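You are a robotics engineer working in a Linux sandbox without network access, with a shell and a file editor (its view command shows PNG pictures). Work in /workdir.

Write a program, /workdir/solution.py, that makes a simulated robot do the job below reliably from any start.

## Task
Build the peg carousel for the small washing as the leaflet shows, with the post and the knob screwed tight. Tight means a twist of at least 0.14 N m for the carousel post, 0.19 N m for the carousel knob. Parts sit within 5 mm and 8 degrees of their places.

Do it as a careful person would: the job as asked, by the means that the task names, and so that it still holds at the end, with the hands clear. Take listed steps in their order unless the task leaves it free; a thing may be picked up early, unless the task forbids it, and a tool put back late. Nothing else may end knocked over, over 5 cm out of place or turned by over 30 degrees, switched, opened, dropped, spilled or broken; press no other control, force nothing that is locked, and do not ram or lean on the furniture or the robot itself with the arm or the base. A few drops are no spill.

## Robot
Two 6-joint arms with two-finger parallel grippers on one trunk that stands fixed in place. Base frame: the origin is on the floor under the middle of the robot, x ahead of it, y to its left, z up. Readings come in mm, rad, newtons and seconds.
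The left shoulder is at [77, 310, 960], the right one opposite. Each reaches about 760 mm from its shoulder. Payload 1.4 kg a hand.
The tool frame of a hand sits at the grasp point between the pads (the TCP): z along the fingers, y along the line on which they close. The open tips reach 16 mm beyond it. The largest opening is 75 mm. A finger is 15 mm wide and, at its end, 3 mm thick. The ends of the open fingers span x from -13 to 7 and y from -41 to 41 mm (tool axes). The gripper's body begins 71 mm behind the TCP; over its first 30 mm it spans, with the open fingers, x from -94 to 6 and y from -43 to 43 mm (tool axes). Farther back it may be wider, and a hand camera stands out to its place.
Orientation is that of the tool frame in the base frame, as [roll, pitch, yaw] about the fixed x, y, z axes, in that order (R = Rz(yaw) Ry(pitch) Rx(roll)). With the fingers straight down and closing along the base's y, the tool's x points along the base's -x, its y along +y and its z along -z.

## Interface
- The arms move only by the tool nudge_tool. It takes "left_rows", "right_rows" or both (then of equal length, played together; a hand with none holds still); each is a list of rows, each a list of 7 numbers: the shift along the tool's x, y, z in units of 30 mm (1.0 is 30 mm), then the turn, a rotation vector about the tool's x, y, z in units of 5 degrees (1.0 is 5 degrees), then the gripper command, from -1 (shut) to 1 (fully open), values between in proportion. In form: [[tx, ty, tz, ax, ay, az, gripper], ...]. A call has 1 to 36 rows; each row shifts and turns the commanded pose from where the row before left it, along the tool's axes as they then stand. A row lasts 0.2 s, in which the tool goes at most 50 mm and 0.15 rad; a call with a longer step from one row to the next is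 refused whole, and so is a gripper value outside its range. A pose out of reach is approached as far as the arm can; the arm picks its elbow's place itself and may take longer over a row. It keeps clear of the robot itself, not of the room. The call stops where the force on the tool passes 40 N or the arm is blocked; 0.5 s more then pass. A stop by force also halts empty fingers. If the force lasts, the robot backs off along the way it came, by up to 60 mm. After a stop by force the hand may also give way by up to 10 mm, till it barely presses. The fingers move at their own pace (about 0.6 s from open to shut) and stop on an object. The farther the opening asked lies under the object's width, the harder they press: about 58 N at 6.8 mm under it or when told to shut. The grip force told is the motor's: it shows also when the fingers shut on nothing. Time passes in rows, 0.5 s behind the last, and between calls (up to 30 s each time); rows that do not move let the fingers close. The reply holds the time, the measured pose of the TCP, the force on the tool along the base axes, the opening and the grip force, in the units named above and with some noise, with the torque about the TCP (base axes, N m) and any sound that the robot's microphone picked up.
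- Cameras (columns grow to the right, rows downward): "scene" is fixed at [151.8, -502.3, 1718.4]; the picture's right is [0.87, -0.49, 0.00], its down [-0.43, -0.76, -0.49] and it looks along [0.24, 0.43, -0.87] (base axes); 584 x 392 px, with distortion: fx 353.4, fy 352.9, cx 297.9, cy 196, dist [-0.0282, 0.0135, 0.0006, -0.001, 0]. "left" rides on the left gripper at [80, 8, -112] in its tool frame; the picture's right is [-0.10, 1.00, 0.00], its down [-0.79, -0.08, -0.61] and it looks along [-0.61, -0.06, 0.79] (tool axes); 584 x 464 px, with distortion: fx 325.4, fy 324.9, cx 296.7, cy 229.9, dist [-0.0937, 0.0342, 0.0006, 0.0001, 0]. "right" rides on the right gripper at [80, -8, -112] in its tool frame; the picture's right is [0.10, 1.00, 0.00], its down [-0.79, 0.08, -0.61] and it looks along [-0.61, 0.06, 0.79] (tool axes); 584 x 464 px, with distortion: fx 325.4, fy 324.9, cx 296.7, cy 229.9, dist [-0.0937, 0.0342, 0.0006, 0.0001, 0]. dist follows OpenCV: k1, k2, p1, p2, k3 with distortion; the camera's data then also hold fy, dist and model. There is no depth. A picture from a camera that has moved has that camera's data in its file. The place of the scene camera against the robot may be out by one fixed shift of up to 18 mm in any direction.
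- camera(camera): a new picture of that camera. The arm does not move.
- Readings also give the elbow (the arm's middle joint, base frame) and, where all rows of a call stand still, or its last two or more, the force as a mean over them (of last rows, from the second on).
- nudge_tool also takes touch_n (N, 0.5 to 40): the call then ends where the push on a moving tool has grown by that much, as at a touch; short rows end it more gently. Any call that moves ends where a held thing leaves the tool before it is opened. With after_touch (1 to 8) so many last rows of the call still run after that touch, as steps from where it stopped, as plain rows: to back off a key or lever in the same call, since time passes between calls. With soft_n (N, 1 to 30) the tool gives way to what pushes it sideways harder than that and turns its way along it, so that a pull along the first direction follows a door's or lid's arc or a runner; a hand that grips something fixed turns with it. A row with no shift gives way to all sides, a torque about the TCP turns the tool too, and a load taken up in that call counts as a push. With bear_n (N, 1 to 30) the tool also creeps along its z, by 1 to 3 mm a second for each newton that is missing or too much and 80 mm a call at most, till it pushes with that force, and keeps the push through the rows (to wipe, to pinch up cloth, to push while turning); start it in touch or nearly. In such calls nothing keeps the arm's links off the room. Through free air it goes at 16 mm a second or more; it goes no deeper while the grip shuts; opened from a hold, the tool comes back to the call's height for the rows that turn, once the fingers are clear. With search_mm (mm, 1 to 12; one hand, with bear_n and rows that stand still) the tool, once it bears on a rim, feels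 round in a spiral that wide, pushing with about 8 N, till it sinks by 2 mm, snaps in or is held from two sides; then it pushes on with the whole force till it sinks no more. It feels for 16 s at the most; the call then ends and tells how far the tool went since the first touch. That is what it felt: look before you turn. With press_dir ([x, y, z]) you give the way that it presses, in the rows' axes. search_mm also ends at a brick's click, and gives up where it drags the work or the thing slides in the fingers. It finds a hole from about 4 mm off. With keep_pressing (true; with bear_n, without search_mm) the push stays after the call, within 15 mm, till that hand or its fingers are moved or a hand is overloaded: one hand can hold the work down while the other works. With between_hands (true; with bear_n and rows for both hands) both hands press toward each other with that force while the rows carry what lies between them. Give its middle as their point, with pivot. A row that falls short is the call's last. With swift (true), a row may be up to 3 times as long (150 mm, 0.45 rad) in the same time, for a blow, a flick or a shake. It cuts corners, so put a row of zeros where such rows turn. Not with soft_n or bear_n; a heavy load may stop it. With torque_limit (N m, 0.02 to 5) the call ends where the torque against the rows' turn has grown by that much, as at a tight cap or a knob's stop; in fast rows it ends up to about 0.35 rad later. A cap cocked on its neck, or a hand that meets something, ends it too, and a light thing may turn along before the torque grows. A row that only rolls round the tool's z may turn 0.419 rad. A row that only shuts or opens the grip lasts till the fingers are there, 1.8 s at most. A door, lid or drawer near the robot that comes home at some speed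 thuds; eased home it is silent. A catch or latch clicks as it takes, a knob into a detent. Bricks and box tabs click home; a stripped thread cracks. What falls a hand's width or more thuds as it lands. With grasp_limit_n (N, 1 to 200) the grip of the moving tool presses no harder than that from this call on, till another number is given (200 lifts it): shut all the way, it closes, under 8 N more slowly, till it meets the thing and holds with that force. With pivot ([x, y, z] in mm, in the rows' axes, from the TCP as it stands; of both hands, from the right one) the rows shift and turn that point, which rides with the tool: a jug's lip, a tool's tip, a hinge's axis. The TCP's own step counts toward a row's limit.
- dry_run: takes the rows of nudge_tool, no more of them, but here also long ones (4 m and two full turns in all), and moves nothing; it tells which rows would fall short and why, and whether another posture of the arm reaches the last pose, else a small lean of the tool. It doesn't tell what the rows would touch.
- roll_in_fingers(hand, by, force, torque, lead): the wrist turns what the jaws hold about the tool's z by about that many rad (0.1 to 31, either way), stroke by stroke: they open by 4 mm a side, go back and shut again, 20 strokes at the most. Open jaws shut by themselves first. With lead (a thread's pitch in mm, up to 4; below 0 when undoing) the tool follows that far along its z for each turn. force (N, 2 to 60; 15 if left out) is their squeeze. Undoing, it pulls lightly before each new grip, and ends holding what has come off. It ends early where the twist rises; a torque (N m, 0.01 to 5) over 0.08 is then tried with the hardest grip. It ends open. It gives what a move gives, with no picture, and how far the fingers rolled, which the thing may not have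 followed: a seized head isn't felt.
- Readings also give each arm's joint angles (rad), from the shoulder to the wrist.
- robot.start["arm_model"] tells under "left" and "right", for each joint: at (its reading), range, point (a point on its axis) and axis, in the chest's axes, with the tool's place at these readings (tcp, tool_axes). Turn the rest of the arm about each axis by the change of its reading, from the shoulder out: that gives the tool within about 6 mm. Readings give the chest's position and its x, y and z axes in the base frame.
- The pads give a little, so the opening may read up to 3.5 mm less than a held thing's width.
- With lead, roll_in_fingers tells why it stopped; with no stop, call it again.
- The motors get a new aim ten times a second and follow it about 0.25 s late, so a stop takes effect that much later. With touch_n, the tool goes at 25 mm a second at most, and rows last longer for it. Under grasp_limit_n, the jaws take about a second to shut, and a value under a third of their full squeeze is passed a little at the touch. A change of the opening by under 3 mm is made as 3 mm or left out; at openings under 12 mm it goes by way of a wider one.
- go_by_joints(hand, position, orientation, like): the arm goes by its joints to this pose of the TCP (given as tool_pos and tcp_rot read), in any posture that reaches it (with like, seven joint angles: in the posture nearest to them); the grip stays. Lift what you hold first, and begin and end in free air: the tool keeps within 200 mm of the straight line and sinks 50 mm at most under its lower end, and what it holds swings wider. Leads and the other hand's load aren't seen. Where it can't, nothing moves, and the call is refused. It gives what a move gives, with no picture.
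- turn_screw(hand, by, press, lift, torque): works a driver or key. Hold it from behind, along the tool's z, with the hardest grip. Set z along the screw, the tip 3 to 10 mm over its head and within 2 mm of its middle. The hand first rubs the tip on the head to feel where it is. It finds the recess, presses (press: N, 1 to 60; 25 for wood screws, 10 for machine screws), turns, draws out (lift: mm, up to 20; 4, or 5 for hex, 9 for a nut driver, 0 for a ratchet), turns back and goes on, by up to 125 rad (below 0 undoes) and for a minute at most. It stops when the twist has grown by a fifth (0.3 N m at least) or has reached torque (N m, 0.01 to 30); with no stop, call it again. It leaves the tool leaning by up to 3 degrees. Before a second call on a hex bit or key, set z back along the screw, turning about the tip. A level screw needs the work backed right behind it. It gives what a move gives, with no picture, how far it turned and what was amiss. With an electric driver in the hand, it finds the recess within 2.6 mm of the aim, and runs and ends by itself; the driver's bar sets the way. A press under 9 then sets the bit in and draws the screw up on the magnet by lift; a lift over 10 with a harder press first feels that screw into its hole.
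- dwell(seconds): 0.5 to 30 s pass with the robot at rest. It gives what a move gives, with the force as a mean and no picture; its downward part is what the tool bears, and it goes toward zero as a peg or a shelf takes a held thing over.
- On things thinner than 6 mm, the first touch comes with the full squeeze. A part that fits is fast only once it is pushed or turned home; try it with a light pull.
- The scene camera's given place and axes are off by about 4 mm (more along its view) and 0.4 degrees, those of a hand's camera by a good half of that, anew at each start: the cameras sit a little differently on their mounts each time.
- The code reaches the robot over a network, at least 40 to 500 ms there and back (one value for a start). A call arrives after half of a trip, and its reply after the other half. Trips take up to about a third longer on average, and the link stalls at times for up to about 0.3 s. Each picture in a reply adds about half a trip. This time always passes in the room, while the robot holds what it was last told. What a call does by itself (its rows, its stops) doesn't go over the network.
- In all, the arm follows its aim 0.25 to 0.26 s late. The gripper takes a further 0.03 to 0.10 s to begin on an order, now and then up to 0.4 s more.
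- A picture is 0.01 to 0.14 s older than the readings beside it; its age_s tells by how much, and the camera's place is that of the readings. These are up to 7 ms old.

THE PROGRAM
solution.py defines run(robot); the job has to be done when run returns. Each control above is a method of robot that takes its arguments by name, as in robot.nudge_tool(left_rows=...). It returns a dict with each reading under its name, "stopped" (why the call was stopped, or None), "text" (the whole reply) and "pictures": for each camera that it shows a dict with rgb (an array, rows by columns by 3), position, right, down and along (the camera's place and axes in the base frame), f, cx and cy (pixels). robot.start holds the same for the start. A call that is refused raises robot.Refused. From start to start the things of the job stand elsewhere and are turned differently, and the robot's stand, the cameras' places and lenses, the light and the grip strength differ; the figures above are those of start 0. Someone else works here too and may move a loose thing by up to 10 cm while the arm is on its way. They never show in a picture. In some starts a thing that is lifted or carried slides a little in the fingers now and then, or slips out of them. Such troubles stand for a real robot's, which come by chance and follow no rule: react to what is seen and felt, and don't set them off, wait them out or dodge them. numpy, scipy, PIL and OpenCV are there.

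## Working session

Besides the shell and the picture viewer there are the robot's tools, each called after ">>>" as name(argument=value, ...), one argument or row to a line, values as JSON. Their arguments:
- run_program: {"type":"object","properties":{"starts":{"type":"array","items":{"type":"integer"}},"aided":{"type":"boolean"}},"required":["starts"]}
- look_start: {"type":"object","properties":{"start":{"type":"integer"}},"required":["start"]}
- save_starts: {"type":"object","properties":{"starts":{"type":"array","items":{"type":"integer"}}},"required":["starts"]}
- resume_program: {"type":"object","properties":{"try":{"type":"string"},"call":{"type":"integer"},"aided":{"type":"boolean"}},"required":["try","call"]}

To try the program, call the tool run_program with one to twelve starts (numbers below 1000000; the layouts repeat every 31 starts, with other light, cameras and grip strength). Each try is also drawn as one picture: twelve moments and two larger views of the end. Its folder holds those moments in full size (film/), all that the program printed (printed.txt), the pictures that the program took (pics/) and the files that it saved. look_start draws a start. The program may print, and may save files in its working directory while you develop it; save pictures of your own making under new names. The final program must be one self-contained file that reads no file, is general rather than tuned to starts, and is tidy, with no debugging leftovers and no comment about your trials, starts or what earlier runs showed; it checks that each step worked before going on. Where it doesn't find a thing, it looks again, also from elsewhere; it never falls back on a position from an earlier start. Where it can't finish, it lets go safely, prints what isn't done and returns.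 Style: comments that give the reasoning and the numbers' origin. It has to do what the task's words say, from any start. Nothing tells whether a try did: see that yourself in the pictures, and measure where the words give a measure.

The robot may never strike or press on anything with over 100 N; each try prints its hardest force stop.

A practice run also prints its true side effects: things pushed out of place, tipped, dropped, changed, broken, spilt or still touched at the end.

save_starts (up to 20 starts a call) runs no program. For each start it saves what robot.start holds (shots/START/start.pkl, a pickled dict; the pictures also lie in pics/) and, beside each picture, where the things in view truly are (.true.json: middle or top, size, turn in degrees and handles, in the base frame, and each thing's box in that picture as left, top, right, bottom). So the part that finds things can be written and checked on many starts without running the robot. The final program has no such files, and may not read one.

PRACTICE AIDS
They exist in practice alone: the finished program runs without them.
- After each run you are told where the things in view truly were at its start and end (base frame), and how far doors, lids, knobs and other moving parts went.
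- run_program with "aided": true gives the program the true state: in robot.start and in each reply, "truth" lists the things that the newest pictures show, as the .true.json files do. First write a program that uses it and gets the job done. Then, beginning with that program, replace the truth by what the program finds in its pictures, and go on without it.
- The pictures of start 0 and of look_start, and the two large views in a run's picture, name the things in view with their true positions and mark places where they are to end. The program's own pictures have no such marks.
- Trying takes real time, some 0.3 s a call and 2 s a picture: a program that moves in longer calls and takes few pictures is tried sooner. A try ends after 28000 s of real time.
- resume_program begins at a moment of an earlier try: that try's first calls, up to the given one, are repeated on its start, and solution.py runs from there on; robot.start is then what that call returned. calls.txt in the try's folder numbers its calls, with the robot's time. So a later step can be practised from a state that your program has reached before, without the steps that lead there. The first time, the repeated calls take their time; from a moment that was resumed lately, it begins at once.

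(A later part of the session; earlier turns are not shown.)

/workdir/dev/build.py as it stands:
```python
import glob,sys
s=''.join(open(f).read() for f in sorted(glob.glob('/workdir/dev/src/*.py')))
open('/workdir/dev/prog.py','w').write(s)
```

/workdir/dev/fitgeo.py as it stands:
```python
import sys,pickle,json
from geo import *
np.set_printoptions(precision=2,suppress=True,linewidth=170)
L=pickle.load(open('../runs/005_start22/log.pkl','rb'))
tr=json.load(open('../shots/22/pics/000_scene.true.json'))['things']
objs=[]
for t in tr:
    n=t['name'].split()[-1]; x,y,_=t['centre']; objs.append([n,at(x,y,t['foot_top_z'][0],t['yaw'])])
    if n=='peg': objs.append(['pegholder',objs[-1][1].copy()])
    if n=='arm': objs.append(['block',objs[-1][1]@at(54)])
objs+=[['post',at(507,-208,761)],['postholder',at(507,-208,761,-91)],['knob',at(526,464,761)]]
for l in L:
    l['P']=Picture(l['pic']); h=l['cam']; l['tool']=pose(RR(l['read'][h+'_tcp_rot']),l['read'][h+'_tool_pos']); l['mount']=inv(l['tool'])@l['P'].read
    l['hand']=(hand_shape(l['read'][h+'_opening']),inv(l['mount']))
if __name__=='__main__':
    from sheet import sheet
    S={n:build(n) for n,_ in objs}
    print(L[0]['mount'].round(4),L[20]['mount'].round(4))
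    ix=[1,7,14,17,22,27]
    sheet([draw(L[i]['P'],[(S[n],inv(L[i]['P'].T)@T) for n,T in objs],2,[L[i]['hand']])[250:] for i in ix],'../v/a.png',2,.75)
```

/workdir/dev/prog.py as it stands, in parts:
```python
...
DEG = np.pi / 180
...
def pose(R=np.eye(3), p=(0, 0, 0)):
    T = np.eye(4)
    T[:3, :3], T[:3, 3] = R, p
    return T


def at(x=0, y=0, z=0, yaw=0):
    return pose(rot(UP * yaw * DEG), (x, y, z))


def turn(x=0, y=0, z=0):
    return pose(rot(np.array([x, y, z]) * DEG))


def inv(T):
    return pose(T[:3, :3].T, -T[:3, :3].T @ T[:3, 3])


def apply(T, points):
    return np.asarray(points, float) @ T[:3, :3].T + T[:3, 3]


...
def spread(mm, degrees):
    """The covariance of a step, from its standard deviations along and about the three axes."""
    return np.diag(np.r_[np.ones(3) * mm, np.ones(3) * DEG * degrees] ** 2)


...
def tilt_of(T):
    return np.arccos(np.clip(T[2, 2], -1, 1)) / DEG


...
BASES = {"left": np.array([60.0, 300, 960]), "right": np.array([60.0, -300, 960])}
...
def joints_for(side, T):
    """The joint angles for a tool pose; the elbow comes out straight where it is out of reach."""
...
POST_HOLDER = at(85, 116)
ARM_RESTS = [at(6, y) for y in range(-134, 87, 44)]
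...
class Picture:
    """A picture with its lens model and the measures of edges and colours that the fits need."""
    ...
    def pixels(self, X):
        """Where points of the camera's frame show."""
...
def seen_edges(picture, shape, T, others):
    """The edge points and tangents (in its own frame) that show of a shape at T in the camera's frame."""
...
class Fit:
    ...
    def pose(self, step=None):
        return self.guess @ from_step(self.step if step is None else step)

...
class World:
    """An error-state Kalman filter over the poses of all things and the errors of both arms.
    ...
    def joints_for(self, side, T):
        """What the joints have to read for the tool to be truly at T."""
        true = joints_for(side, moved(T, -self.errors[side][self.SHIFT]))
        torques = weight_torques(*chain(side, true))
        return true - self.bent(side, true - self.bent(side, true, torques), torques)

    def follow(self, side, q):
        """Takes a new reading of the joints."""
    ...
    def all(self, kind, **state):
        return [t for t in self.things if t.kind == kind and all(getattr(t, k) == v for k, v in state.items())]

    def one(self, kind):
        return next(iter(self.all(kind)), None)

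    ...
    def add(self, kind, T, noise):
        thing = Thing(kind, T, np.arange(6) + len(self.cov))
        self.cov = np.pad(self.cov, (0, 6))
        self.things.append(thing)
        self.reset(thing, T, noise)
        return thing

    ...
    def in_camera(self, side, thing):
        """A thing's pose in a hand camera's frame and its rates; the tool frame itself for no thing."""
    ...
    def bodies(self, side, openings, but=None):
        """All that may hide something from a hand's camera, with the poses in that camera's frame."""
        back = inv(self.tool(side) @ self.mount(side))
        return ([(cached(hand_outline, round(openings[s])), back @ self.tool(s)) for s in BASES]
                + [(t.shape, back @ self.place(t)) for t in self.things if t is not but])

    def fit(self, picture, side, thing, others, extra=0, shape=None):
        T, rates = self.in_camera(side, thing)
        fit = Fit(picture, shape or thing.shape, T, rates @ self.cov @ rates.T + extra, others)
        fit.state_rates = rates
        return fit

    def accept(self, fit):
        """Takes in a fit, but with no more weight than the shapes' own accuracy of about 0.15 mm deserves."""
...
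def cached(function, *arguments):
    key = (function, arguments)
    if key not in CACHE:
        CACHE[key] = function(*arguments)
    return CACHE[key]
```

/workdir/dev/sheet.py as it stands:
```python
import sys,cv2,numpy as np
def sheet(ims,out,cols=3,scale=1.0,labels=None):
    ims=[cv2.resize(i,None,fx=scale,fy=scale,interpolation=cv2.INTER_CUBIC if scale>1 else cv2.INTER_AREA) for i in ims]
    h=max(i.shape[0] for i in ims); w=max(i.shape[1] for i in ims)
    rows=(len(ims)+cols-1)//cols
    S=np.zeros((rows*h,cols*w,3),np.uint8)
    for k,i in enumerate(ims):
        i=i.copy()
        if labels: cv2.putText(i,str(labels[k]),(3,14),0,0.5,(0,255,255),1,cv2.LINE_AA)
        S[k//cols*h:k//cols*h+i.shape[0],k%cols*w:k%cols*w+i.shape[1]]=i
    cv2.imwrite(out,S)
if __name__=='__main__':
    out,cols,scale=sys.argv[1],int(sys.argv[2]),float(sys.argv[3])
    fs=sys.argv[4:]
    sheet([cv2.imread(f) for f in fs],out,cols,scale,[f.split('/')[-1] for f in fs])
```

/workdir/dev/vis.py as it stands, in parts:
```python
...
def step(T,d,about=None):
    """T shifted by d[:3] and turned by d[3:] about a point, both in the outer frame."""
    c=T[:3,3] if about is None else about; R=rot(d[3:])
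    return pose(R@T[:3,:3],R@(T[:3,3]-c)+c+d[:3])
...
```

View /workdir/start0/pics/000_scene.png

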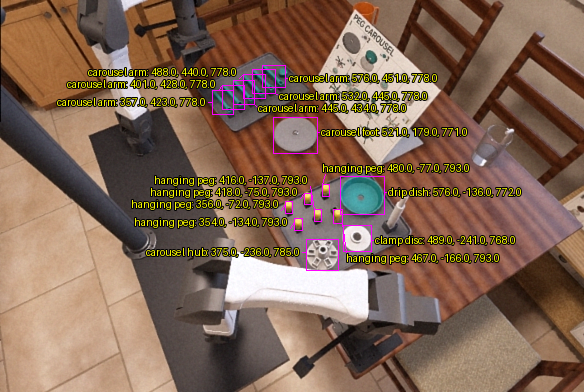

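```bash
cd /workdir; python3 -c "
import pickle,json
s=pickle.load(open('shots/22/start.pkl','rb'))
for k,v in s.items():
    if k=='pictures':
        for c,d in v.items(): print(c,{a:(b if a!='rgb' else b.shape) for a,b in d.items()})
    elif k=='arm_model': print(k,'...')
    else: print(k,v)
"; cat shots/22/pics/000_scene.true.json | head -c 3500; cat dev/bundle2.py
```

```text
stopped None
text time_s: 0.0
left_tool_pos: [247.0, 477.0, 989.6]
left_tcp_rot: [3.135, -0.004, -3.131]
left_contact_force: [0.2, 0.4, -0.9]
left_ft_torque: [0.02, -0.01, 0.02]
left_opening: 75.0
left_grasp_force: 0.1
left_joint angles: [-0.651, 0.072, 0.0, 1.716, 1.354, 1.578, -0.641]
left_elbow: [91.0, 322.9, 1222.8]
right_tool_pos: [259.7, -85.4, 991.0]
right_tcp_rot: [3.133, 0.002, -3.131]
right_contact_force: [0.3, 0.2, -0.8]
right_ft_torque: [0.02, -0.02, -0.01]
right_opening: 75.0
right_grasp_force: 0.0
right_joint angles: [0.721, 0.195, 0.0, 1.567, 1.372, 1.566, 0.71]
right_elbow: [114.0, -253.0, 1219.0]
chest position: [0.1, -0.2, 960.0]
chest axes: [[1.0, 0.0, 0.0], [0.0, 1.0, 0.0], [0.0, 0.0, 1.0]]
time_s 0.0
left_tool_pos [247.0, 477.0, 989.6]
left_tcp_rot [3.135, -0.004, -3.131]
left_contact_force [0.2, 0.4, -0.9]
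left_ft_torque [0.02, -0.01, 0.02]
left_opening 75.0
left_grasp_force 0.1
left_joint angles [-0.651, 0.072, 0.0, 1.716, 1.354, 1.578, -0.641]
left_elbow [91.0, 322.9, 1222.8]
right_tool_pos [259.7, -85.4, 991.0]
right_tcp_rot [3.133, 0.002, -3.131]
right_contact_force [0.3, 0.2, -0.8]
right_ft_torque [0.02, -0.02, -0.01]
right_opening 75.0
right_grasp_force 0.0
right_joint angles [0.721, 0.195, 0.0, 1.567, 1.372, 1.566, 0.71]
right_elbow [114.0, -253.0, 1219.0]
chest position [0.1, -0.2, 960.0]
chest axes [[1.0, 0.0, 0.0], [0.0, 1.0, 0.0], [0.0, 0.0, 1.0]]
scene {'position': array([ 196.4,  230.2, 1797.6]), 'right': array([-0.6418, -0.7669,  0.    ]), 'down': array([-0.747 ,  0.6251, -0.2265]), 'along': array([ 0.1737, -0.1454, -0.974 ]), 'f': 426.6, 'cx': 297.9, 'cy': 196.0, 'fy': 426.1, 'dist': array([-0.0282,  0.0135,  0.0006, -0.001 ,  0.    ]), 'model': 'radial', 'age_s': 0.045, 'rgb': (392, 584, 3)}
right {'position': array([ 179.4,  -94.6, 1103.6]), 'right': array([-0.1074,  0.9942,  0.0084]), 'down': array([0.7856, 0.0797, 0.6135]), 'along': array([ 0.6093,  0.0725, -0.7896]), 'f': 325.4, 'cx': 296.7, 'cy': 229.9, 'fy': 324.9, 'dist': array([-0.0937,  0.0342,  0.0006,  0.0001,  0.    ]), 'model': 'radial', 'age_s': 0.017, 'rgb': (464, 584, 3)}
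left {'position': array([ 167.4,  482.8, 1101.2]), 'right': array([0.0878, 0.9962, 0.0058]), 'down': array([ 0.7905, -0.0731,  0.6081]), 'along': array([ 0.6062, -0.0489, -0.7938]), 'f': 325.4, 'cx': 296.7, 'cy': 229.9, 'fy': 324.9, 'dist': array([-0.0937,  0.0342,  0.0006,  0.0001,  0.    ]), 'model': 'radial', 'age_s': 0.025, 'rgb': (464, 584, 3)}
arm_model ...
{"time_s": 0.0, "things": [{"name": "carousel foot", "centre": [400.0, 225.0, 771.0], "size": [150.0, 150.0, 32.0], "yaw": -92.0, "tilt": 0, "foot_top_z": [755.0, 787.0], "box": [218, 198, 281, 260]}, {"name": "drip dish", "centre": [483.0, -80.0, 772.0], "size": [132.0, 132.0, 22.0], "yaw": -91.0, "tilt": 0, "foot_top_z": [761.0, 783.0], "box": [296, 104, 348, 151]}, {"name": "carousel hub", "centre": [284.0, -183.0, 785.0], "size": [88.0, 88.0, 48.0], "yaw": -91.0, "tilt": 0, "foot_top_z": [761.0, 809.0], "box": [386, 157, 422, 179]}, {"name": "carousel arm", "centre": [257.0, 460.0, 778.0], "size": [126.0, 18.0, 34.0], "yaw": -88.0, "tilt": 0, "foot_top_z": [761.0, 795.0], "box": [183, 320, 230, 363]}, {"name": "hanging peg", "centre": [262.0, -20.0, 793.0], "size": [21.0, 21.0, 64.0], "yaw": -91.0, "tilt": 0, "foot_top_z": [761.0, 825.0], "box": [359, 199, 369, 210]}, {"name": "carousel arm", "centre": [300.0, 462.0, 778.0], "size": [126.0, 18.0, 34.0], "yaw": -88.0, "tilt": 0, "foot_top_z": [761.0, 795.0], "box": [176, 305, 219, 345]}, {"name": "hanging peg", "centre": [261.0, -82.0, 793.0], "size": [21.0, 21.0, 64.0], "yaw": -91.0, "tilt": 0, "foot_top_z": [761.0, 825.0], "box": [378, 184, 389, 195]}, {"name": "carousel arm", "centre": [344.0, 463.0, 778.0], "size": [126.0, 18.0, 34.0], "yaw": -88.0, "tilt": 0, "foot_top_z": [761.0, 795.0], "box": [179, 291, 207, 316]}, {"name": "hanging peg", "centre": [324.0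, -21.0, 793.0], "size": [21.0, 21.0, 64.0], "yaw": -91.0, "tilt": 0, "foot_top_z": [761.0, 825.0], "box": [343, 179, 352, 191]}, {"name": "carousel arm", "centre": [388.0, 464.0, 778.0], "size": [126.0, 18.0, 34.0], "yaw": -88.0, "tilt": 0, "foot_top_z": [761.0, 795.0], "box": [168, 276, 195, 300]}, {"name": "hanging peg", "centre": [323.0, -83.0, 793.0], "size": [21.0, 21.0, 64.0], "yaw": -91.0, "tilt": 0, "foot_top_z": [761.0, 825.0], "box": [362, 164, 372, 176]}, {"name": "carousel arm", "centre": [432.0, 465.0, 778.0], "size": [126.0, 18.0, 34.0], "yaw": -88.0, "tilt": 0, "foot_top_z": [761.0, 795.0], "box": [135, 262, 183, 302]}, {"name": "hanging peg", "centre": [386.0, -23.0, 793.0], "size": [21.0, 21.0, 64.0], "yaw": -91.0, "tilt": 0, "foot_top_z": [761.0, 825.0], "box": [326, 160, 335, 172]}, {"name": "carousel arm", "centre": [476.0, 466.0, 778.0], "size": [126.0, 18.0, 34.0], "yaw": -88.0, "tilt": 0, "foot_top_z": [761.0, 795.0], "box": [125, 248, 172, 288]}, {"name": "hanging peg", "centre": [385.0, -85.0, 793.0], "size": [21.0, 21.0, 64.0], "yaw": -91.0, "tilt": 0, "foot_top_z": [761.0, 825.0], "box": [346, 145, 355, 157]}, {"name": "clamp disc", "centre": [399.0, -186.0, 768.0], "size": [82.0, 82.0, 14.0], "yaw": -91.0, "tilt": 0, "foot_top_z": [761.0, 775.0]}]}from bundle import *
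import fitgeo
Ts,ob,G0=pickle.load(open(sys.argv[1],'rb'))
for k in G0: G[k]=G0[k]
T0=[o[1].copy() for o in objs]
for o,b in zip(objs,ob): o[1]=b[1]
for l,T in zip(L,Ts): l['P'].T=T
exec(sys.argv[3] if len(sys.argv)>3 else '')
use=[i for i in range(31) if i not in (28,29)]
fixed={'fr','sz','dr','dz','hr','htz','al','cdr','ccz'} if 0 else {'fr','al'}
keys=[k for k in G if k not in fixed]; nk=len(keys); no=len(objs); N=nk+3*no+6*len(use)+1
names={n for n,_ in objs}
S={n:build(n) for n in names}
if len(sys.argv)>4:
    for i in use: L[i]['P'].T=L[i]['P'].read.copy(); coarse(L[i],S)
for reach in (4,4,4,3,3,2,2,2,1.5,1.5):
    S={n:build(n) for n in names}; dS={}
    for a,k in enumerate(keys):
        g=dict(G); g[k]+=.01
        for n in names:
            s=build(n,g,S[n].made); C=np.array([200,100,200.])
            if np.nanmax(np.abs(s.edges(C)[0]-S[n].edges(C)[0]))>1e-6: dS.setdefault(n,[]).append((a,s))
    H=np.zeros((N,N)); b=np.zeros(N); res=[]
    for c,i in enumerate(use):
        l=L[i]; P=l['P']; Ci=inv(P.T)
        for j,k,X,D,I in gather(l,S):
            nme,T=objs[j]; Tc=Ci@T; u,n,Ln=P.normals(X,D); off,st,dV=P.search(u,n,reach); J=slope(P,X,n); Jl=J@Tc[:3,:3]
            C=inv(Tc)[:3,3]; P0=S[nme].edges(C)[0][k]
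            cols=[a for a,_ in dS[nme]]; A=[((s.edges(C)[0][k]-P0)*Jl).sum(1)/.01 for _,s in dS[nme]]
            cols+=[nk+3*j,nk+3*j+1,nk+3*j+2]; A+=[Jl[:,0],Jl[:,1],np.cross(P0,Jl)[:,2]]
            cols+=list(range(nk+3*no+6*c,nk+3*no+6*c+6))+[N-1]; A=np.nan_to_num(np.c_[np.array(A).T,J,np.cross(X,J),-np.sign(dV.sum(1))])
            off=off-A[:,-1]*G.get('bias',0) if 0 else off
            w=np.clip(st/20,0,1)*np.minimum(Ln*2.5/3,1)/(1+(off/(reach/3))**2)*np.clip(Ln/1.5,0,1)**2
            H[np.ix_(cols,cols)]+=A.T@(A*w[:,None]); b[cols]+=A.T@(w*off); res.append(np.c_[off,w])
    H[np.arange(nk),np.arange(nk)]+=1.; H[-1,-1]+=1
    for j,(n,T) in enumerate(objs):
        e=inv(T)@T0[j]; w=np.array([30,30,1e4]) if n in('foot','dish','hub','disc','arm','peg') else np.array([.01,.01,10]); ix=np.arange(3)+nk+3*j
        H[ix,ix]+=w; b[ix]+=w*[e[0,3],e[1,3],rotvec(e[:3,:3])[2]]
    ix=np.arange(nk+3*no,N-1); H[ix,ix]+=np.tile([.05]*3+[1000]*3,len(use))
    d=np.linalg.solve(H,b); sd=np.sqrt(np.diag(np.linalg.inv(H)))
    for a,k in enumerate(keys): G[k]+=d[a]
    for j,o in enumerate(objs): x=d[nk+3*j:nk+3*j+3]; o[1]=o[1]@at(x[0],x[1],0,np.degrees(x[2]))
    for c,i in enumerate(use): x=d[nk+3*no+6*c:][:6]; L[i]['P'].T=L[i]['P'].T@inv(pose(rot(x[3:]),x[:3]))
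    r=np.concatenate(res)
print(reach,np.sqrt((r[:,0]**2*r[:,1]).sum()/r[:,1].sum()).round(3),r[:,1].sum().round(),'bias',d[-1].round(3))
print(' '.join('%s=%.2f(%.2f)'%(k,G[k],sd[a]) for a,k in enumerate(keys)))
hub=[T for n,T in objs if n=='hub'][0]; arm=[T for n,T in objs if n=='arm'][5]
print([(n,(inv(hub if n!='knob' else arm)@T)[:2,3]) for n,T in objs if n in('post','postholder','knob','disc','dish','pegholder')])
pickle.dump(([l['P'].T for l in L],objs,G),open(sys.argv[2],'wb'))
S={n:build(n) for n in names}
def C(i,x,y,w):
    k=max(1,round(400/w)); im=draw(L[i]['P'],[(S[n],inv(L[i]['P'].T)@T) for n,T in objs],k,[L[i]['hand']]); x=min(max(x-w//2,0),584-w); y=min(max(y-w//2,0),464-w)
    return cv2.resize(im[k*y:k*(y+w),k*x:k*(x+w)],(400,400),interpolation=cv2.INTER_AREA)
sheet([C(4,302,325,60),C(4,400,400,130),C(19,282,395,150),C(19,92,380,120),C(14,237,360,90),C(14,370,405,100),C(27,280,250,130),C(24,276,385,150),C(23,440,330,130),C(7,260,360,100),C(26,230,340,160),C(27,270,400,110)],'../v/a.png',4)
```

```bash
cd /workdir/dev; cat > dl.py <<'EOF'
"""dev helpers: truth -> things, overlays"""
import pickle, json, time, sys
import numpy as np, cv2
import prog
from prog import *
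from sheet import sheet
np.set_printoptions(precision=2,suppress=True,linewidth=170)
KIND={'carousel foot':'foot','drip dish':'dish','carousel hub':'hub','carousel arm':'arm','hanging peg':'peg','clamp disc':'disc'}
def truth_poses(things):
    out=[]
    for t in things:
        k=KIND.get(t['name'])
        if k: out.append((k,at(t['centre'][0],t['centre'][1],t['foot_top_z'][0],t['yaw']),t))
    return out
def seed(world,things,sig=0.5):
    P=truth_poses(things); flat=lambda mm,d:spread([mm,mm,0.05],[0.03,0.03,d])
    for k,T,t in P:
        if t['tilt']>45:
            T=at(*t['centre'],t['yaw'])@turn(x=90)@at(z=-17); world.add(k,T,spread(2,5))
        else: world.add(k,T,flat(sig,0.7))
    hub=world.one('hub').T; tray=world.add('peg tray',hub@at(-68,99),flat(1,0.7))
    post=world.add('post',tray.T@POST_HOLDER,spread([1.5,1.5,.1],[1,1,.01]))
    arms=[a for a in world.all('arm') if tilt_of(a.T)<5]; far=max(arms,key=lambda a:a.T[0,3])
    world.add('knob',far.T@at(-1.6,49.4),flat(2,.01))
    world.add('arm tray',far.T@inv(ARM_RESTS[-1]),flat(1.5,1))
def overlay(pic,bodies,k=2,hands=2,flip=True):
    im=cv2.resize(pic.rgb[...,::-1],None,fx=k,fy=k,interpolation=cv2.INTER_CUBIC)
    for i,(s,T) in enumerate(bodies):
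        if not len(s.points) and not len(s.cones): continue
        p,_=seen_edges(pic,s,T,bodies[:i]+bodies[i+1:])
        if len(p):
            for u in (pic.pixels(apply(T,p))+.5)*k-.5: cv2.circle(im,(int(u[0]*16),int(u[1]*16)),10,(0,0,255),-1,cv2.LINE_AA,4)
    return im[::-1,::-1].copy() if flip else im
def read_pose(r,side): return pose(Rotation.from_euler('xyz',r[side+'_tcp_rot']).as_matrix(),r[side+'_tool_pos'])
def shot(s): return pickle.load(open(f'/workdir/shots/{s}/start.pkl','rb'))
def shot_truth(s): return json.load(open(f'/workdir/shots/{s}/pics/000_scene.true.json'))['things']
EOF
cat > t2.py <<'EOF'
from dl import *
L=pickle.load(open('../runs/005_start22/log.pkl','rb')); s=shot(22)
mounts={h:inv(read_pose(s,h))@Picture(s['pictures'][h]).given for h in BASES}
W=World(mounts,{h:joints_for(h,read_pose(s,h)) for h in BASES}); seed(W,shot_truth(22))
ims=[]
for i,l in enumerate(L[:31]):
    t0=time.time(); h=l['cam']; P=Picture(l['pic']); r=l['read']
    for g in BASES: W.follow(g,joints_for(g,P.given@inv(mounts[h]) if g==h else read_pose(r,g)))
    op={g:r[g+'_opening'] for g in BASES}
    f=W.fit(P,h,None,[],shape=cached(finger_edges,round(op[h],1))); out=['fing %.2f'%f.quality]
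    if f.quality>.4: W.accept(f)
    cnt=[(len(seen_edges(P,t.shape,W.in_camera(h,t)[0],W.bodies(h,op,t))[0])*t.shape.spacing/np.linalg.norm(W.in_camera(h,t)[0][:3,3]),t) for t in W.things]
    for n,t in sorted(cnt,key=lambda c:-c[0])[:9]:
        if n==0: continue
        f=W.fit(P,h,t,W.bodies(h,op,t))
        if f.count<12: continue
        out.append('%s %.2f%s/%.1f'%(t.kind[:5],f.quality,'' if f.colour>.8 else '(c%.1f)'%f.colour,np.linalg.norm(f.step[:3])))
        if f.quality>.45: W.accept(f)
    print(i,'%.1fs'%(time.time()-t0),' '.join(out))
    ims.append(overlay(P,W.bodies(h,op)))
for h in BASES: e=W.errors[h]; print(h,e[:6]/DEG,e[6:9],e[9:15]/DEG,e[15:18],e[18:21]/DEG)
sheet([ims[i] for i in (0,6,15,19)],'../v/a.png',2,.8)
EOF
python3 build.py; OMP_NUM_THREADS=1 python3 t2.py
```

```text
0 0.3s fing 0.88 foot 0.79/10.7 dish 0.75/7.8 arm t 0.72/0.8 arm 0.89/0.6 arm 0.88/0.2 arm 0.90/0.3 knob 0.80/3.1 peg t 0.78/1.5 arm 0.86/0.3
1 0.1s fing 0.81 foot 0.85/3.4 dish 0.81/0.9 arm t 0.71/0.1 arm 0.74/0.1
2 0.1s fing 0.85 foot 0.73/1.4 arm 0.86/0.9 arm t 0.42/0.3 arm 0.87/0.2
3 0.2s fing 0.92 foot 0.83/2.9 peg t 0.80/1.9 peg 0.83/0.3
4 0.2s fing 0.81 foot 0.88/2.3 dish 0.69/0.3 arm 0.69/0.3 arm t 0.50/0.1 arm 0.70/0.1 knob 0.73/0.1
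5 0.2s fing 0.91 foot 0.86/5.8 arm 0.93/1.7 arm 0.82/0.5 arm 0.91/0.2 arm 0.93/0.1 arm 0.83/0.5 arm t 0.64/0.1 knob 0.79/0.4
6 0.2s fing 0.81 arm 0.86/1.2 arm 0.85/0.3 arm 0.86/0.2 arm 0.84/1.0 foot 0.89/1.3 arm t 0.54/0.2 arm 0.90/0.1 arm 0.89/0.0
7 0.2s fing 0.84 arm 0.90/2.1 arm 0.84/0.2 arm 0.90/0.2 arm 0.94/0.1 arm 0.84/0.1 foot 0.83/0.4 arm 0.92/0.0 arm t 0.56/0.2 knob 0.56(c0.1)/0.0
8 0.1s fing 0.80 arm 0.83/1.3 arm 0.90/0.6 arm 0.78/0.2 arm t 0.60/0.2 arm 0.93/0.3 arm 0.91/0.5 arm 0.94/0.0 knob 0.79/0.3
9 0.1s fing 0.82 arm 0.89/2.7 arm 0.92/0.2 arm 0.79/0.3 arm 0.87/0.2 arm 0.86/0.2 arm 0.87/0.1
10 0.2s fing 0.81 arm 0.87/0.7 arm 0.84/0.2 arm 0.89/0.1 arm 0.88/0.1 arm 0.88/0.1 arm 0.78/0.3 arm t 0.58/0.1 knob 0.79/0.1
11 0.2s fing 0.86 arm 0.88/1.3 arm 0.81/0.8 arm 0.89/0.3 arm 0.83/0.0 arm 0.79/0.0 foot 0.83/0.1 arm 0.88/0.0 arm t 0.47/0.0 knob 0.61/0.3
12 0.1s fing 0.91 arm 0.77/6.6 knob 0.83/2.1 arm t 0.40/0.2
13 0.1s fing 0.81 arm 0.88/1.0 knob 0.75/0.2 arm 0.74/0.1
14 0.1s fing 0.80 arm 0.80/1.4 knob 0.80/0.3 arm t 0.47/0.1
15 0.2s fing 0.96 dish 0.92/13.5 peg t 0.84/1.7 disc 0.90/0.3 hub 0.93/0.8 foot 0.84/0.5 peg 0.75/0.2 peg 0.70/0.4 peg 0.76/0.2 peg 0.78(c0.2)/0.3
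16 0.2s fing 0.96 hub 0.92/1.6 peg t 0.86/0.1 disc 0.76/0.1 dish 0.85/0.2 peg 0.83/0.1 peg 0.86/0.1 peg 0.88/0.1 peg 0.94/0.1 peg 0.92/0.2
17 0.2s fing 0.93 hub 0.91/3.3 peg t 0.81/0.3 disc 0.74/0.1 dish 0.78/0.1 post 0.95/1.2 peg 0.93/0.0 peg 0.90/0.0 peg 0.92/0.0 peg 0.87/0.0
18 0.2s fing 0.81 hub 0.90/0.6 dish 0.79(c0.5)/0.1 disc 0.83/0.1 peg t 0.85/0.1 peg 0.90(c0.8)/0.0 peg 0.88(c0.7)/0.1
19 0.2s fing 0.96 hub 0.90/0.6 peg t 0.83/0.1 dish 0.75(c0.5)/0.1 disc 0.83/0.1 peg 0.87/0.1 post 0.78/0.6 peg 0.91/0.0 peg 0.89/0.1 peg 0.90/0.1
20 0.2s fing 0.82 hub 0.88/2.1 peg t 0.81/0.4 disc 0.84/0.1 dish 0.89/0.1 foot 0.89/0.2 peg 0.89/0.0 peg 0.88(c0.6)/0.0 peg 0.83/0.0 peg 0.87/0.1
21 0.2s fing 0.84 peg t 0.78/3.3 dish 0.88/0.6 foot 0.89/0.3 peg 0.76/0.1 peg 0.84(c0.7)/0.0 peg 0.90/0.1 peg 0.86/0.1 peg 0.95/0.0 peg 0.87/0.2
22 0.2s fing 0.92 peg t 0.83/0.9 dish 0.80(c0.4)/0.1 disc 0.83/0.1 foot 0.88/0.3 arm 0.85/0.2 arm 0.84/0.0 post 0.87/1.1 peg 0.91/0.1 peg 0.89(c0.6)/0.0
23 0.2s fing 0.95 peg t 0.85/1.6 hub 0.83/0.1 disc 0.91/0.1 dish 0.92/0.2 post 0.84/0.3 peg 0.91/0.0 peg 0.96/0.0 peg 0.86/0.0 peg 0.97/0.0
24 0.2s fing 0.92 peg t 0.85/0.8 dish 0.89/0.1 hub 0.79/0.1 disc 0.81/0.1 peg 0.91/0.0 post 0.89(c0.5)/0.1 peg 0.92/0.0 peg 0.88(c0.5)/0.1 peg 0.92/0.0
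25 0.2s fing 0.92 dish 0.91/0.8 peg t 0.86/0.2 foot 0.84/0.5 peg 0.81/0.1 post 0.92/0.8 knob 0.89/0.1
26 0.2s fing 0.95 dish 0.90/0.7 peg t 0.84/0.4 foot 0.83/0.2 arm 0.79/0.0 arm 0.86/0.0 post 0.86/0.2 peg 0.87/0.0 peg 0.88/0.0 arm t 0.60/0.1
27 0.1s fing 0.92 dish 0.90/2.8 post 0.82/0.1 peg t 0.87/0.1 peg 0.92/0.1 peg 0.97/0.1
28 0.1s fing 0.96 post 0.65/3.5 dish 0.96/0.1
29 0.1s fing 0.95 post 0.79/0.5
30 0.2s fing 0.89 peg t 0.82/1.9 dish 0.91/0.3 foot 0.86/1.2 disc 0.87/0.0 hub 0.78/0.0 post 0.72/0.1 peg 0.83/0.0 peg 0.77/0.0 peg 0.84/0.0
left [ 0.21 -0.66 -0.37  4.5  -1.52 -1.47] [15.91  2.75 -6.08] [ 0.    0.05 -0.    0.5   0.21  0.  ] [ 1.14 -0.57 -2.13] [0.21 0.45 0.  ]
right [ 0.2  -0.7  -0.08 -1.7  -0.42  1.31] [-7.26  0.49 -1.46] [ 0.    0.06 -0.    0.42  0.12 -0.  ] [-3.11  0.5   3.74] [-0.05 -0.06 -0.11]
```

View /workdir/v/a.png

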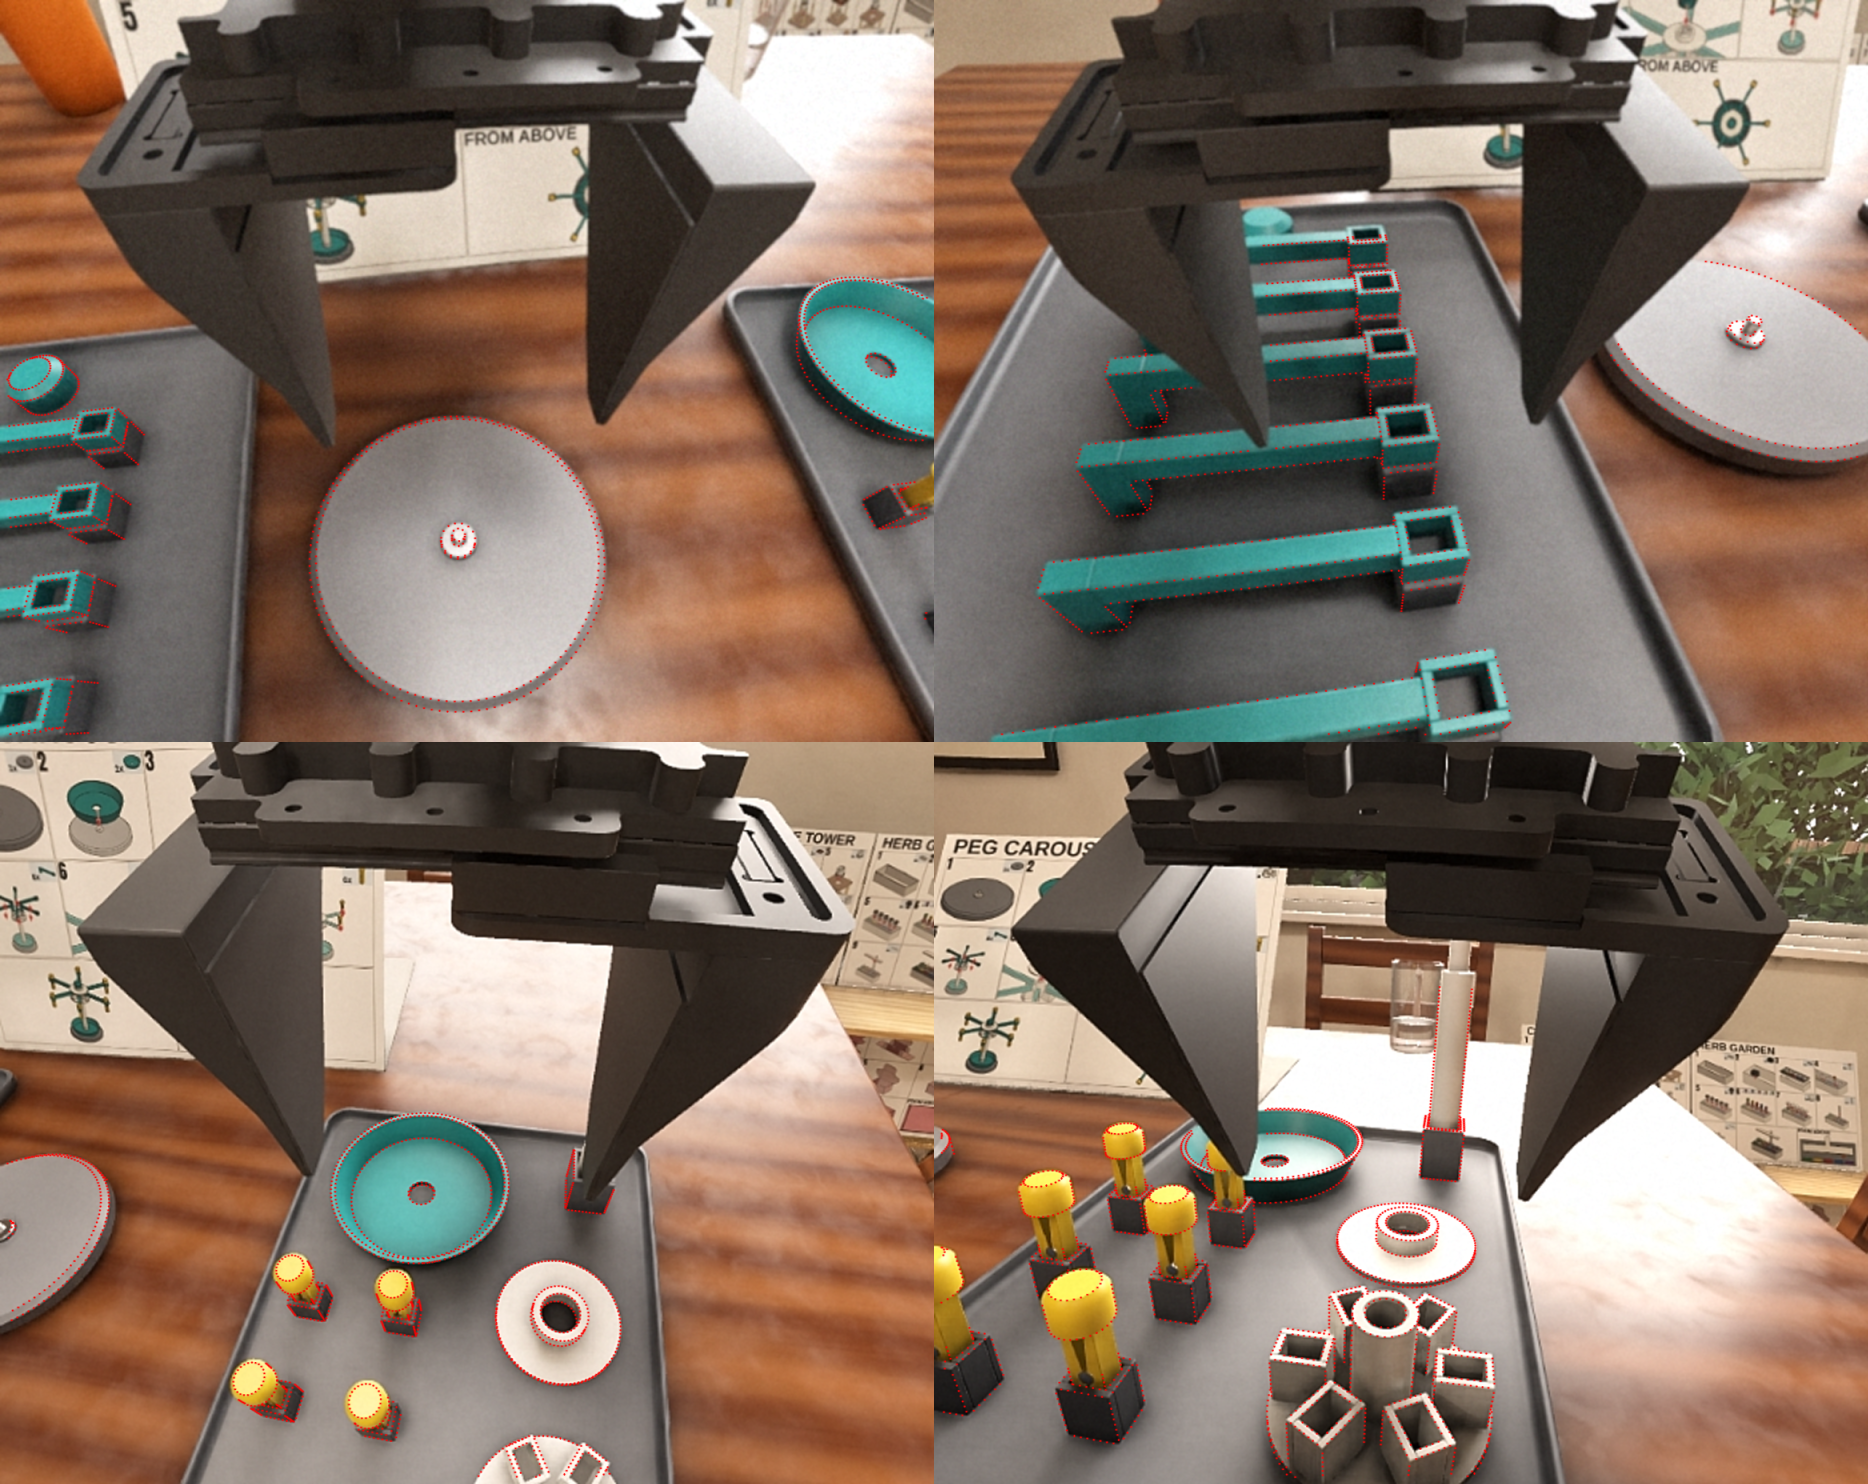

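```bash
cd /workdir; ls runs/005_start22/pics | wc -l; cat runs/004_start0/solution.py; cut -c1-190 runs/004_start0/printed.txt | head -60
```

```text
80
import sys; sys.path.insert(0,'/workdir/dev')
from ex import *
def run(robot):
    e=Ex(robot); h='left'; t0=time.time()
    print(ik(h,e.meas(h))[0],e.q(h)); print(ik('right',e.meas('right'))[0],e.q('right'))
    r=e.joints(h,[400,250,950],tool(0,10)); e.show(h,'joints'); print(r['text'][:200])
    print(robot.dry_run(left_rows=[[-10,0,0,0,0,0,1]])['text'])
    P=np.array([400,250,950.]); R=tool(0,10)
    for ax in range(3):
        for k in list(range(1,7))+list(range(5,-7,-1))+[-4,-2,0]:
            d=np.zeros(3); d[ax]=k*2.
            e.go(h,P+d,R); print(ax,k*2,e.meas(h)[:3,3]-P,e.err(h)[1],np.degrees(e.q(h)-ik(h,e.cmd[h])[0]),e.r[h+'_contact_force'])
    print(time.time()-t0)
    e.r=robot.dwell(seconds=3); e.show(h,'dwell')
    rng=np.random.default_rng(0)
    for amp in (0.03,0.02,0.012):
      for trial in range(4):
        T=pose(R,P+rng.uniform(-15,15,3)); e.go(h,T[:3,3],R); e.show(h,'plain')
        q=ik(h,T)[0]; n=12
        Ts=[fk(h,q+amp*(1-i/n)*(-1)**(i//2 if trial%2 else i)*np.array([1,1,1,2,2,2])) for i in range(n)]+[T]
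        try: e.path(h,Ts,swift=True)
        except Exception as x: print(x)
        e.show(h,'dither %g %d'%(amp,trial%2))
    print(time.time()-t0)
[ 0.54  0.09  1.7   1.36  0.01 -0.53] [ 0.54  0.09  1.7   1.36 -0.01 -0.53]
[-0.62  0.08  1.71  1.36 -0.01  0.61] [-0.62  0.08  1.71  1.36  0.01  0.61]
joints err [-3.4  1.2  0.8] [-0.08  0.6  -2.  ] dq [ 0.12 -0.29  0.29  0.53 -2.32 -2.12] F [-2.9, -0.1, -0.4] [0.03, 0.0, 0.01] 1.2
time_s: 1.2
left_tool_pos: [396.6, 251.2, 950.8]
left_tcp_rot: [-3.14, 0.164, 3.107]
left_contact_force: [-2.9, -0.1, -0.4]
left_ft_torque: [0.03, 0.0, 0.01]
left_opening: 75.0
left_grasp_force: 0.1
l
left hand would fall short: row 1 (row 1: joint 4 at its end (1 is at the shoulder); short by 178.0 mm and 0.0 rad; no clear posture reaches the last pose from here)
0 2 [-0.5 -0.4  0.2] [-0.2   0.2  -0.64] [-0.04 -0.38  0.45  0.12 -2.37 -0.65] [-3.1, -0.4, -0.2]
0 4 [ 2.9 -0.6  0.6] [-0.26 -0.08 -0.65] [ 0.03 -0.31  0.34 -0.13 -2.36 -0.6 ] [-3.5, 0.3, 0.1]
0 6 [ 5.5 -0.7 -0.2] [-0.26 -0.2  -0.65] [-0.01 -0.35  0.34 -0.27 -2.35 -0.56] [-2.2, 1.4, -0.1]
0 8 [ 8.4 -1.1  1. ] [-0.32 -0.37 -0.66] [-0.05 -0.39  0.18 -0.41 -2.35 -0.52] [-3.6, 0.3, -0.7]
0 10 [10.1 -0.8  0.5] [-0.32 -0.37 -0.55] [ 0.02 -0.43  0.37 -0.44 -2.34 -0.48] [-2.8, 0.9, -1.1]
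0 12 [12.7 -0.7  1.8] [-0.43 -0.43 -0.45] [ 0.09 -0.24 -0.01 -0.13 -2.33 -0.43] [-2.4, 0.9, -1.3]
0 10 [11.3 -0.5  0.8] [-0.32 -0.08 -0.43] [ 0.13  0.2  -0.43  0.14 -2.34 -0.48] [0.7, 0.3, 1.4]
0 8 [ 6.5 -0.4 -1.6] [-0.2   0.6  -0.53] [ 0.06  0.3   0.01  0.28 -2.35 -0.52] [3.2, -0.3, 0.7]
0 6 [ 4.6 -0.3 -1.7] [-0.2   0.6  -0.53] [-0.01  0.28  0.    0.25 -2.35 -0.56] [3.1, -0.6, 0.4]
0 4 [ 3.8 -0.3 -1.7] [-0.2   0.6  -0.53] [ 0.03  0.5  -0.23  0.27 -2.36 -0.6 ] [3.3, 0.8, 0.2]
0 2 [ 0.9 -0.4 -2. ] [-0.2   0.6  -0.53] [ 0.08  0.42 -0.06  0.17 -2.37 -0.59] [2.7, 0.5, 0.6]
0 0 [-0.7 -0.4 -1.2] [-0.2   0.6  -0.53] [ 0.01  0.4  -0.23  0.3  -2.38 -0.63] [3.1, 0.1, 0.9]
0 -2 [-2.6  0.  -1.2] [-0.2   0.6  -0.53] [ 0.05  0.44 -0.16  0.37 -2.38 -0.68] [2.5, -0.6, 1.0]
0 -4 [-5.4 -0.8 -1.3] [-0.2   0.72 -0.53] [ 0.04  0.36 -0.15  0.38 -2.39 -0.49] [2.9, 0.1, 0.6]
0 -6 [-7.6 -0.4 -1. ] [-0.2   0.72 -0.53] [ 0.09  0.28 -0.07  0.38 -2.4  -0.54] [2.7, 0.9, 0.1]
0 -8 [-8.8 -0.5 -1.1] [-0.31  0.6  -0.55] [ 0.02  0.42 -0.22  0.38 -2.41 -0.47] [3.1, 0.0, 0.4]
0 -10 [-10.7  -0.6  -1.2] [-0.31  0.6  -0.55] [ 0.07  0.34 -0.25  0.44 -2.42 -0.52] [3.0, 0.5, -0.3]
0 -12 [-12.9   0.   -1.2] [-0.31  0.6  -0.55] [ 0.11  0.37 -0.22  0.43 -2.42 -0.56] [2.1, -1.0, 0.5]
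0 -8 [-9.8 -0.4  0.3] [-0.31  0.2  -0.55] [ 0.02 -0.26  0.35  0.1  -2.41 -0.47] [-2.3, 0.2, -0.8]
0 -4 [-3.3 -0.8  1.1] [-0.37 -0.31 -0.44] [ 0.04 -0.16 -0.03 -0.14 -2.39 -0.38] [-3.3, 0.0, -0.1]
0 0 [ 1.4 -1.   0.6] [-0.37 -0.43 -0.39] [ 0.01 -0.12 -0.   -0.27 -2.38 -0.4 ] [-2.8, 0.6, 0.0]
1 2 [1.2 0.6 1. ] [-0.43 -0.26 -0.17] [-0.08 -0.05 -0.2  -0.13 -2.32 -0.09] [-0.7, 0.3, -0.2]
1 4 [1.  2.  1.1] [-0.37 -0.2  -0.04] [-0.11  0.01 -0.27 -0.05 -2.27  0.22] [-2.1, 0.5, -1.3]
1 6 [1.  3.6 1.3] [-0.37 -0.2   0.25] [-0.2   0.06 -0.35 -0.02 -2.21  0.42] [-0.5, -0.2, 0.8]
1 8 [0.4 6.2 0.4] [-0.32 -0.09  0.32] [-0.12  0.   -0.19  0.   -2.16  0.45] [0.5, -1.3, 0.1]
1 10 [0.8 8.4 0.7] [-0.32 -0.09  0.32] [-0.04  0.06 -0.26  0.02 -2.04  0.48] [0.4, -0.8, -0.3]
1 12 [ 0.7 10.3  0.7] [-0.2  -0.08  0.34] [-0.18  0.11 -0.27  0.04 -1.99  0.56] [2.0, -1.4, 0.3]
1 10 [ 0.1  9.1 -0.3] [-0.2   0.09  0.17] [-0.04  0.06 -0.09  0.02 -2.04  0.25] [0.1, -0.6, 0.2]
1 8 [ 0.   7.6 -0.1] [-0.2   0.09 -0.06] [ 0.05  0.12 -0.02  0.   -2.16 -0.07] [-0.2, 1.3, -1.0]
1 6 [-0.1  5.5 -0.4] [-0.2   0.09 -0.36] [-0.03  0.06 -0.06 -0.02 -2.21 -0.27] [-0.5, 0.4, 0.6]
1 4 [-0.3  4.6  0.1] [-0.2   0.09 -0.41] [ 0.18  0.01  0.01 -0.05 -2.27 -0.58] [0.6, 0.1, 0.8]
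1 2 [-0.5  2.3 -0.2] [-0.2   0.09 -0.53] [ 0.09 -0.05  0.09 -0.07 -2.32 -0.61] [-0.6, 0.5, 0.7]
1 0 [-0.6  0.8 -0.4] [-0.32  0.09 -0.55] [ 0.24 -0.12  0.17 -0.1  -2.38 -0.69] [-2.2, 1.0, -0.9]
1 -2 [-0.9 -1.5 -0.3] [-0.32  0.09 -0.55] [ 0.27 -0.18  0.26 -0.13 -2.43 -0.72] [-2.2, 0.4, -0.2]
1 -4 [-0.3 -2.4 -0.1] [-0.32  0.03 -0.55] [ 0.35 -0.13  0.29 -0.15 -2.48 -0.85] [-1.3, 0.7, 0.1]
1 -6 [ 0.4 -5.8  0.3] [-0.43 -0.08 -0.57] [ 0.15 -0.15  0.03 -0.18 -2.54 -0.76] [-2.7, 0.3, 0.0]
1 -8 [ 0.6 -8.8  0.7] [-0.49 -0.2  -0.58] [ 0.07 -0.11 -0.04 -0.21 -2.59 -0.67] [-2.6, 1.0, -1.0]
1 -10 [  0.4 -10.5   0.6] [-0.49 -0.2  -0.58] [ 0.1  -0.18  0.17 -0.25 -2.76 -0.64] [0.3, -0.1, -0.6]
1 -12 [  0.  -12.4   0.4] [-0.49 -0.08 -0.58] [ 0.12 -0.26  0.16 -0.28 -2.81 -0.66] [-2.0, 0.7, 0.8]
1 -8 [  0.5 -10.    0.3] [-0.49 -0.2  -0.29] [-0.1  -0.11  0.07 -0.21 -2.71 -0.04] [-0.2, -0.4, 1.1]
1 -4 [-0.7 -6.2 -0.6] [-0.49  0.09  0.24] [-0.16 -0.08  0.17 -0.15 -2.6   0.46] [0.8, -0.4, 0.4]
1 0 [-0.7 -1.8 -1. ] [-0.37  0.2   0.31] [-0.16  0.06  0.11 -0.1  -2.49  0.57] [1.3, 0.1, 0.2]
2 2 [ 0.1 -1.9  0.1] [-0.37 -0.03  0.37] [-0.05  0.09  0.3  -0.43 -2.49  0.51] [-0.9, -0.5, -1.1]
2 4 [ 0.3 -1.4  2. ] [-0.37 -0.03  0.37] [-0.05  0.12  0.32 -0.48 -2.49  0.4 ] [-0.6, 0.0, -1.4]
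2 6 [ 0.  -1.4  3.4] [-0.37  0.14  0.26] [ 0.01  0.08  0.45 -0.52 -2.49  0.4 ] [0.4, 0.0, -1.6]
2 8 [ 0.4 -1.4  5.7] [-0.37 -0.03  0.31] [ 0.01  0.11  0.36 -0.45 -2.49  0.4 ] [-0.4, -0.1, -1.0]
2 10 [ 0.7 -1.3  8.7] [-0.37 -0.03  0.31] [ 0.01  0.12  0.11 -0.33 -2.49  0.4 ] [0.1, -0.2, -0.9]
2 12 [ 0.6 -1.2 10.4] [-0.37 -0.03  0.31] [ 0.01  0.14  0.14 -0.38 -2.49  0.4 ] [-0.9, -0.3, -1.0]
```

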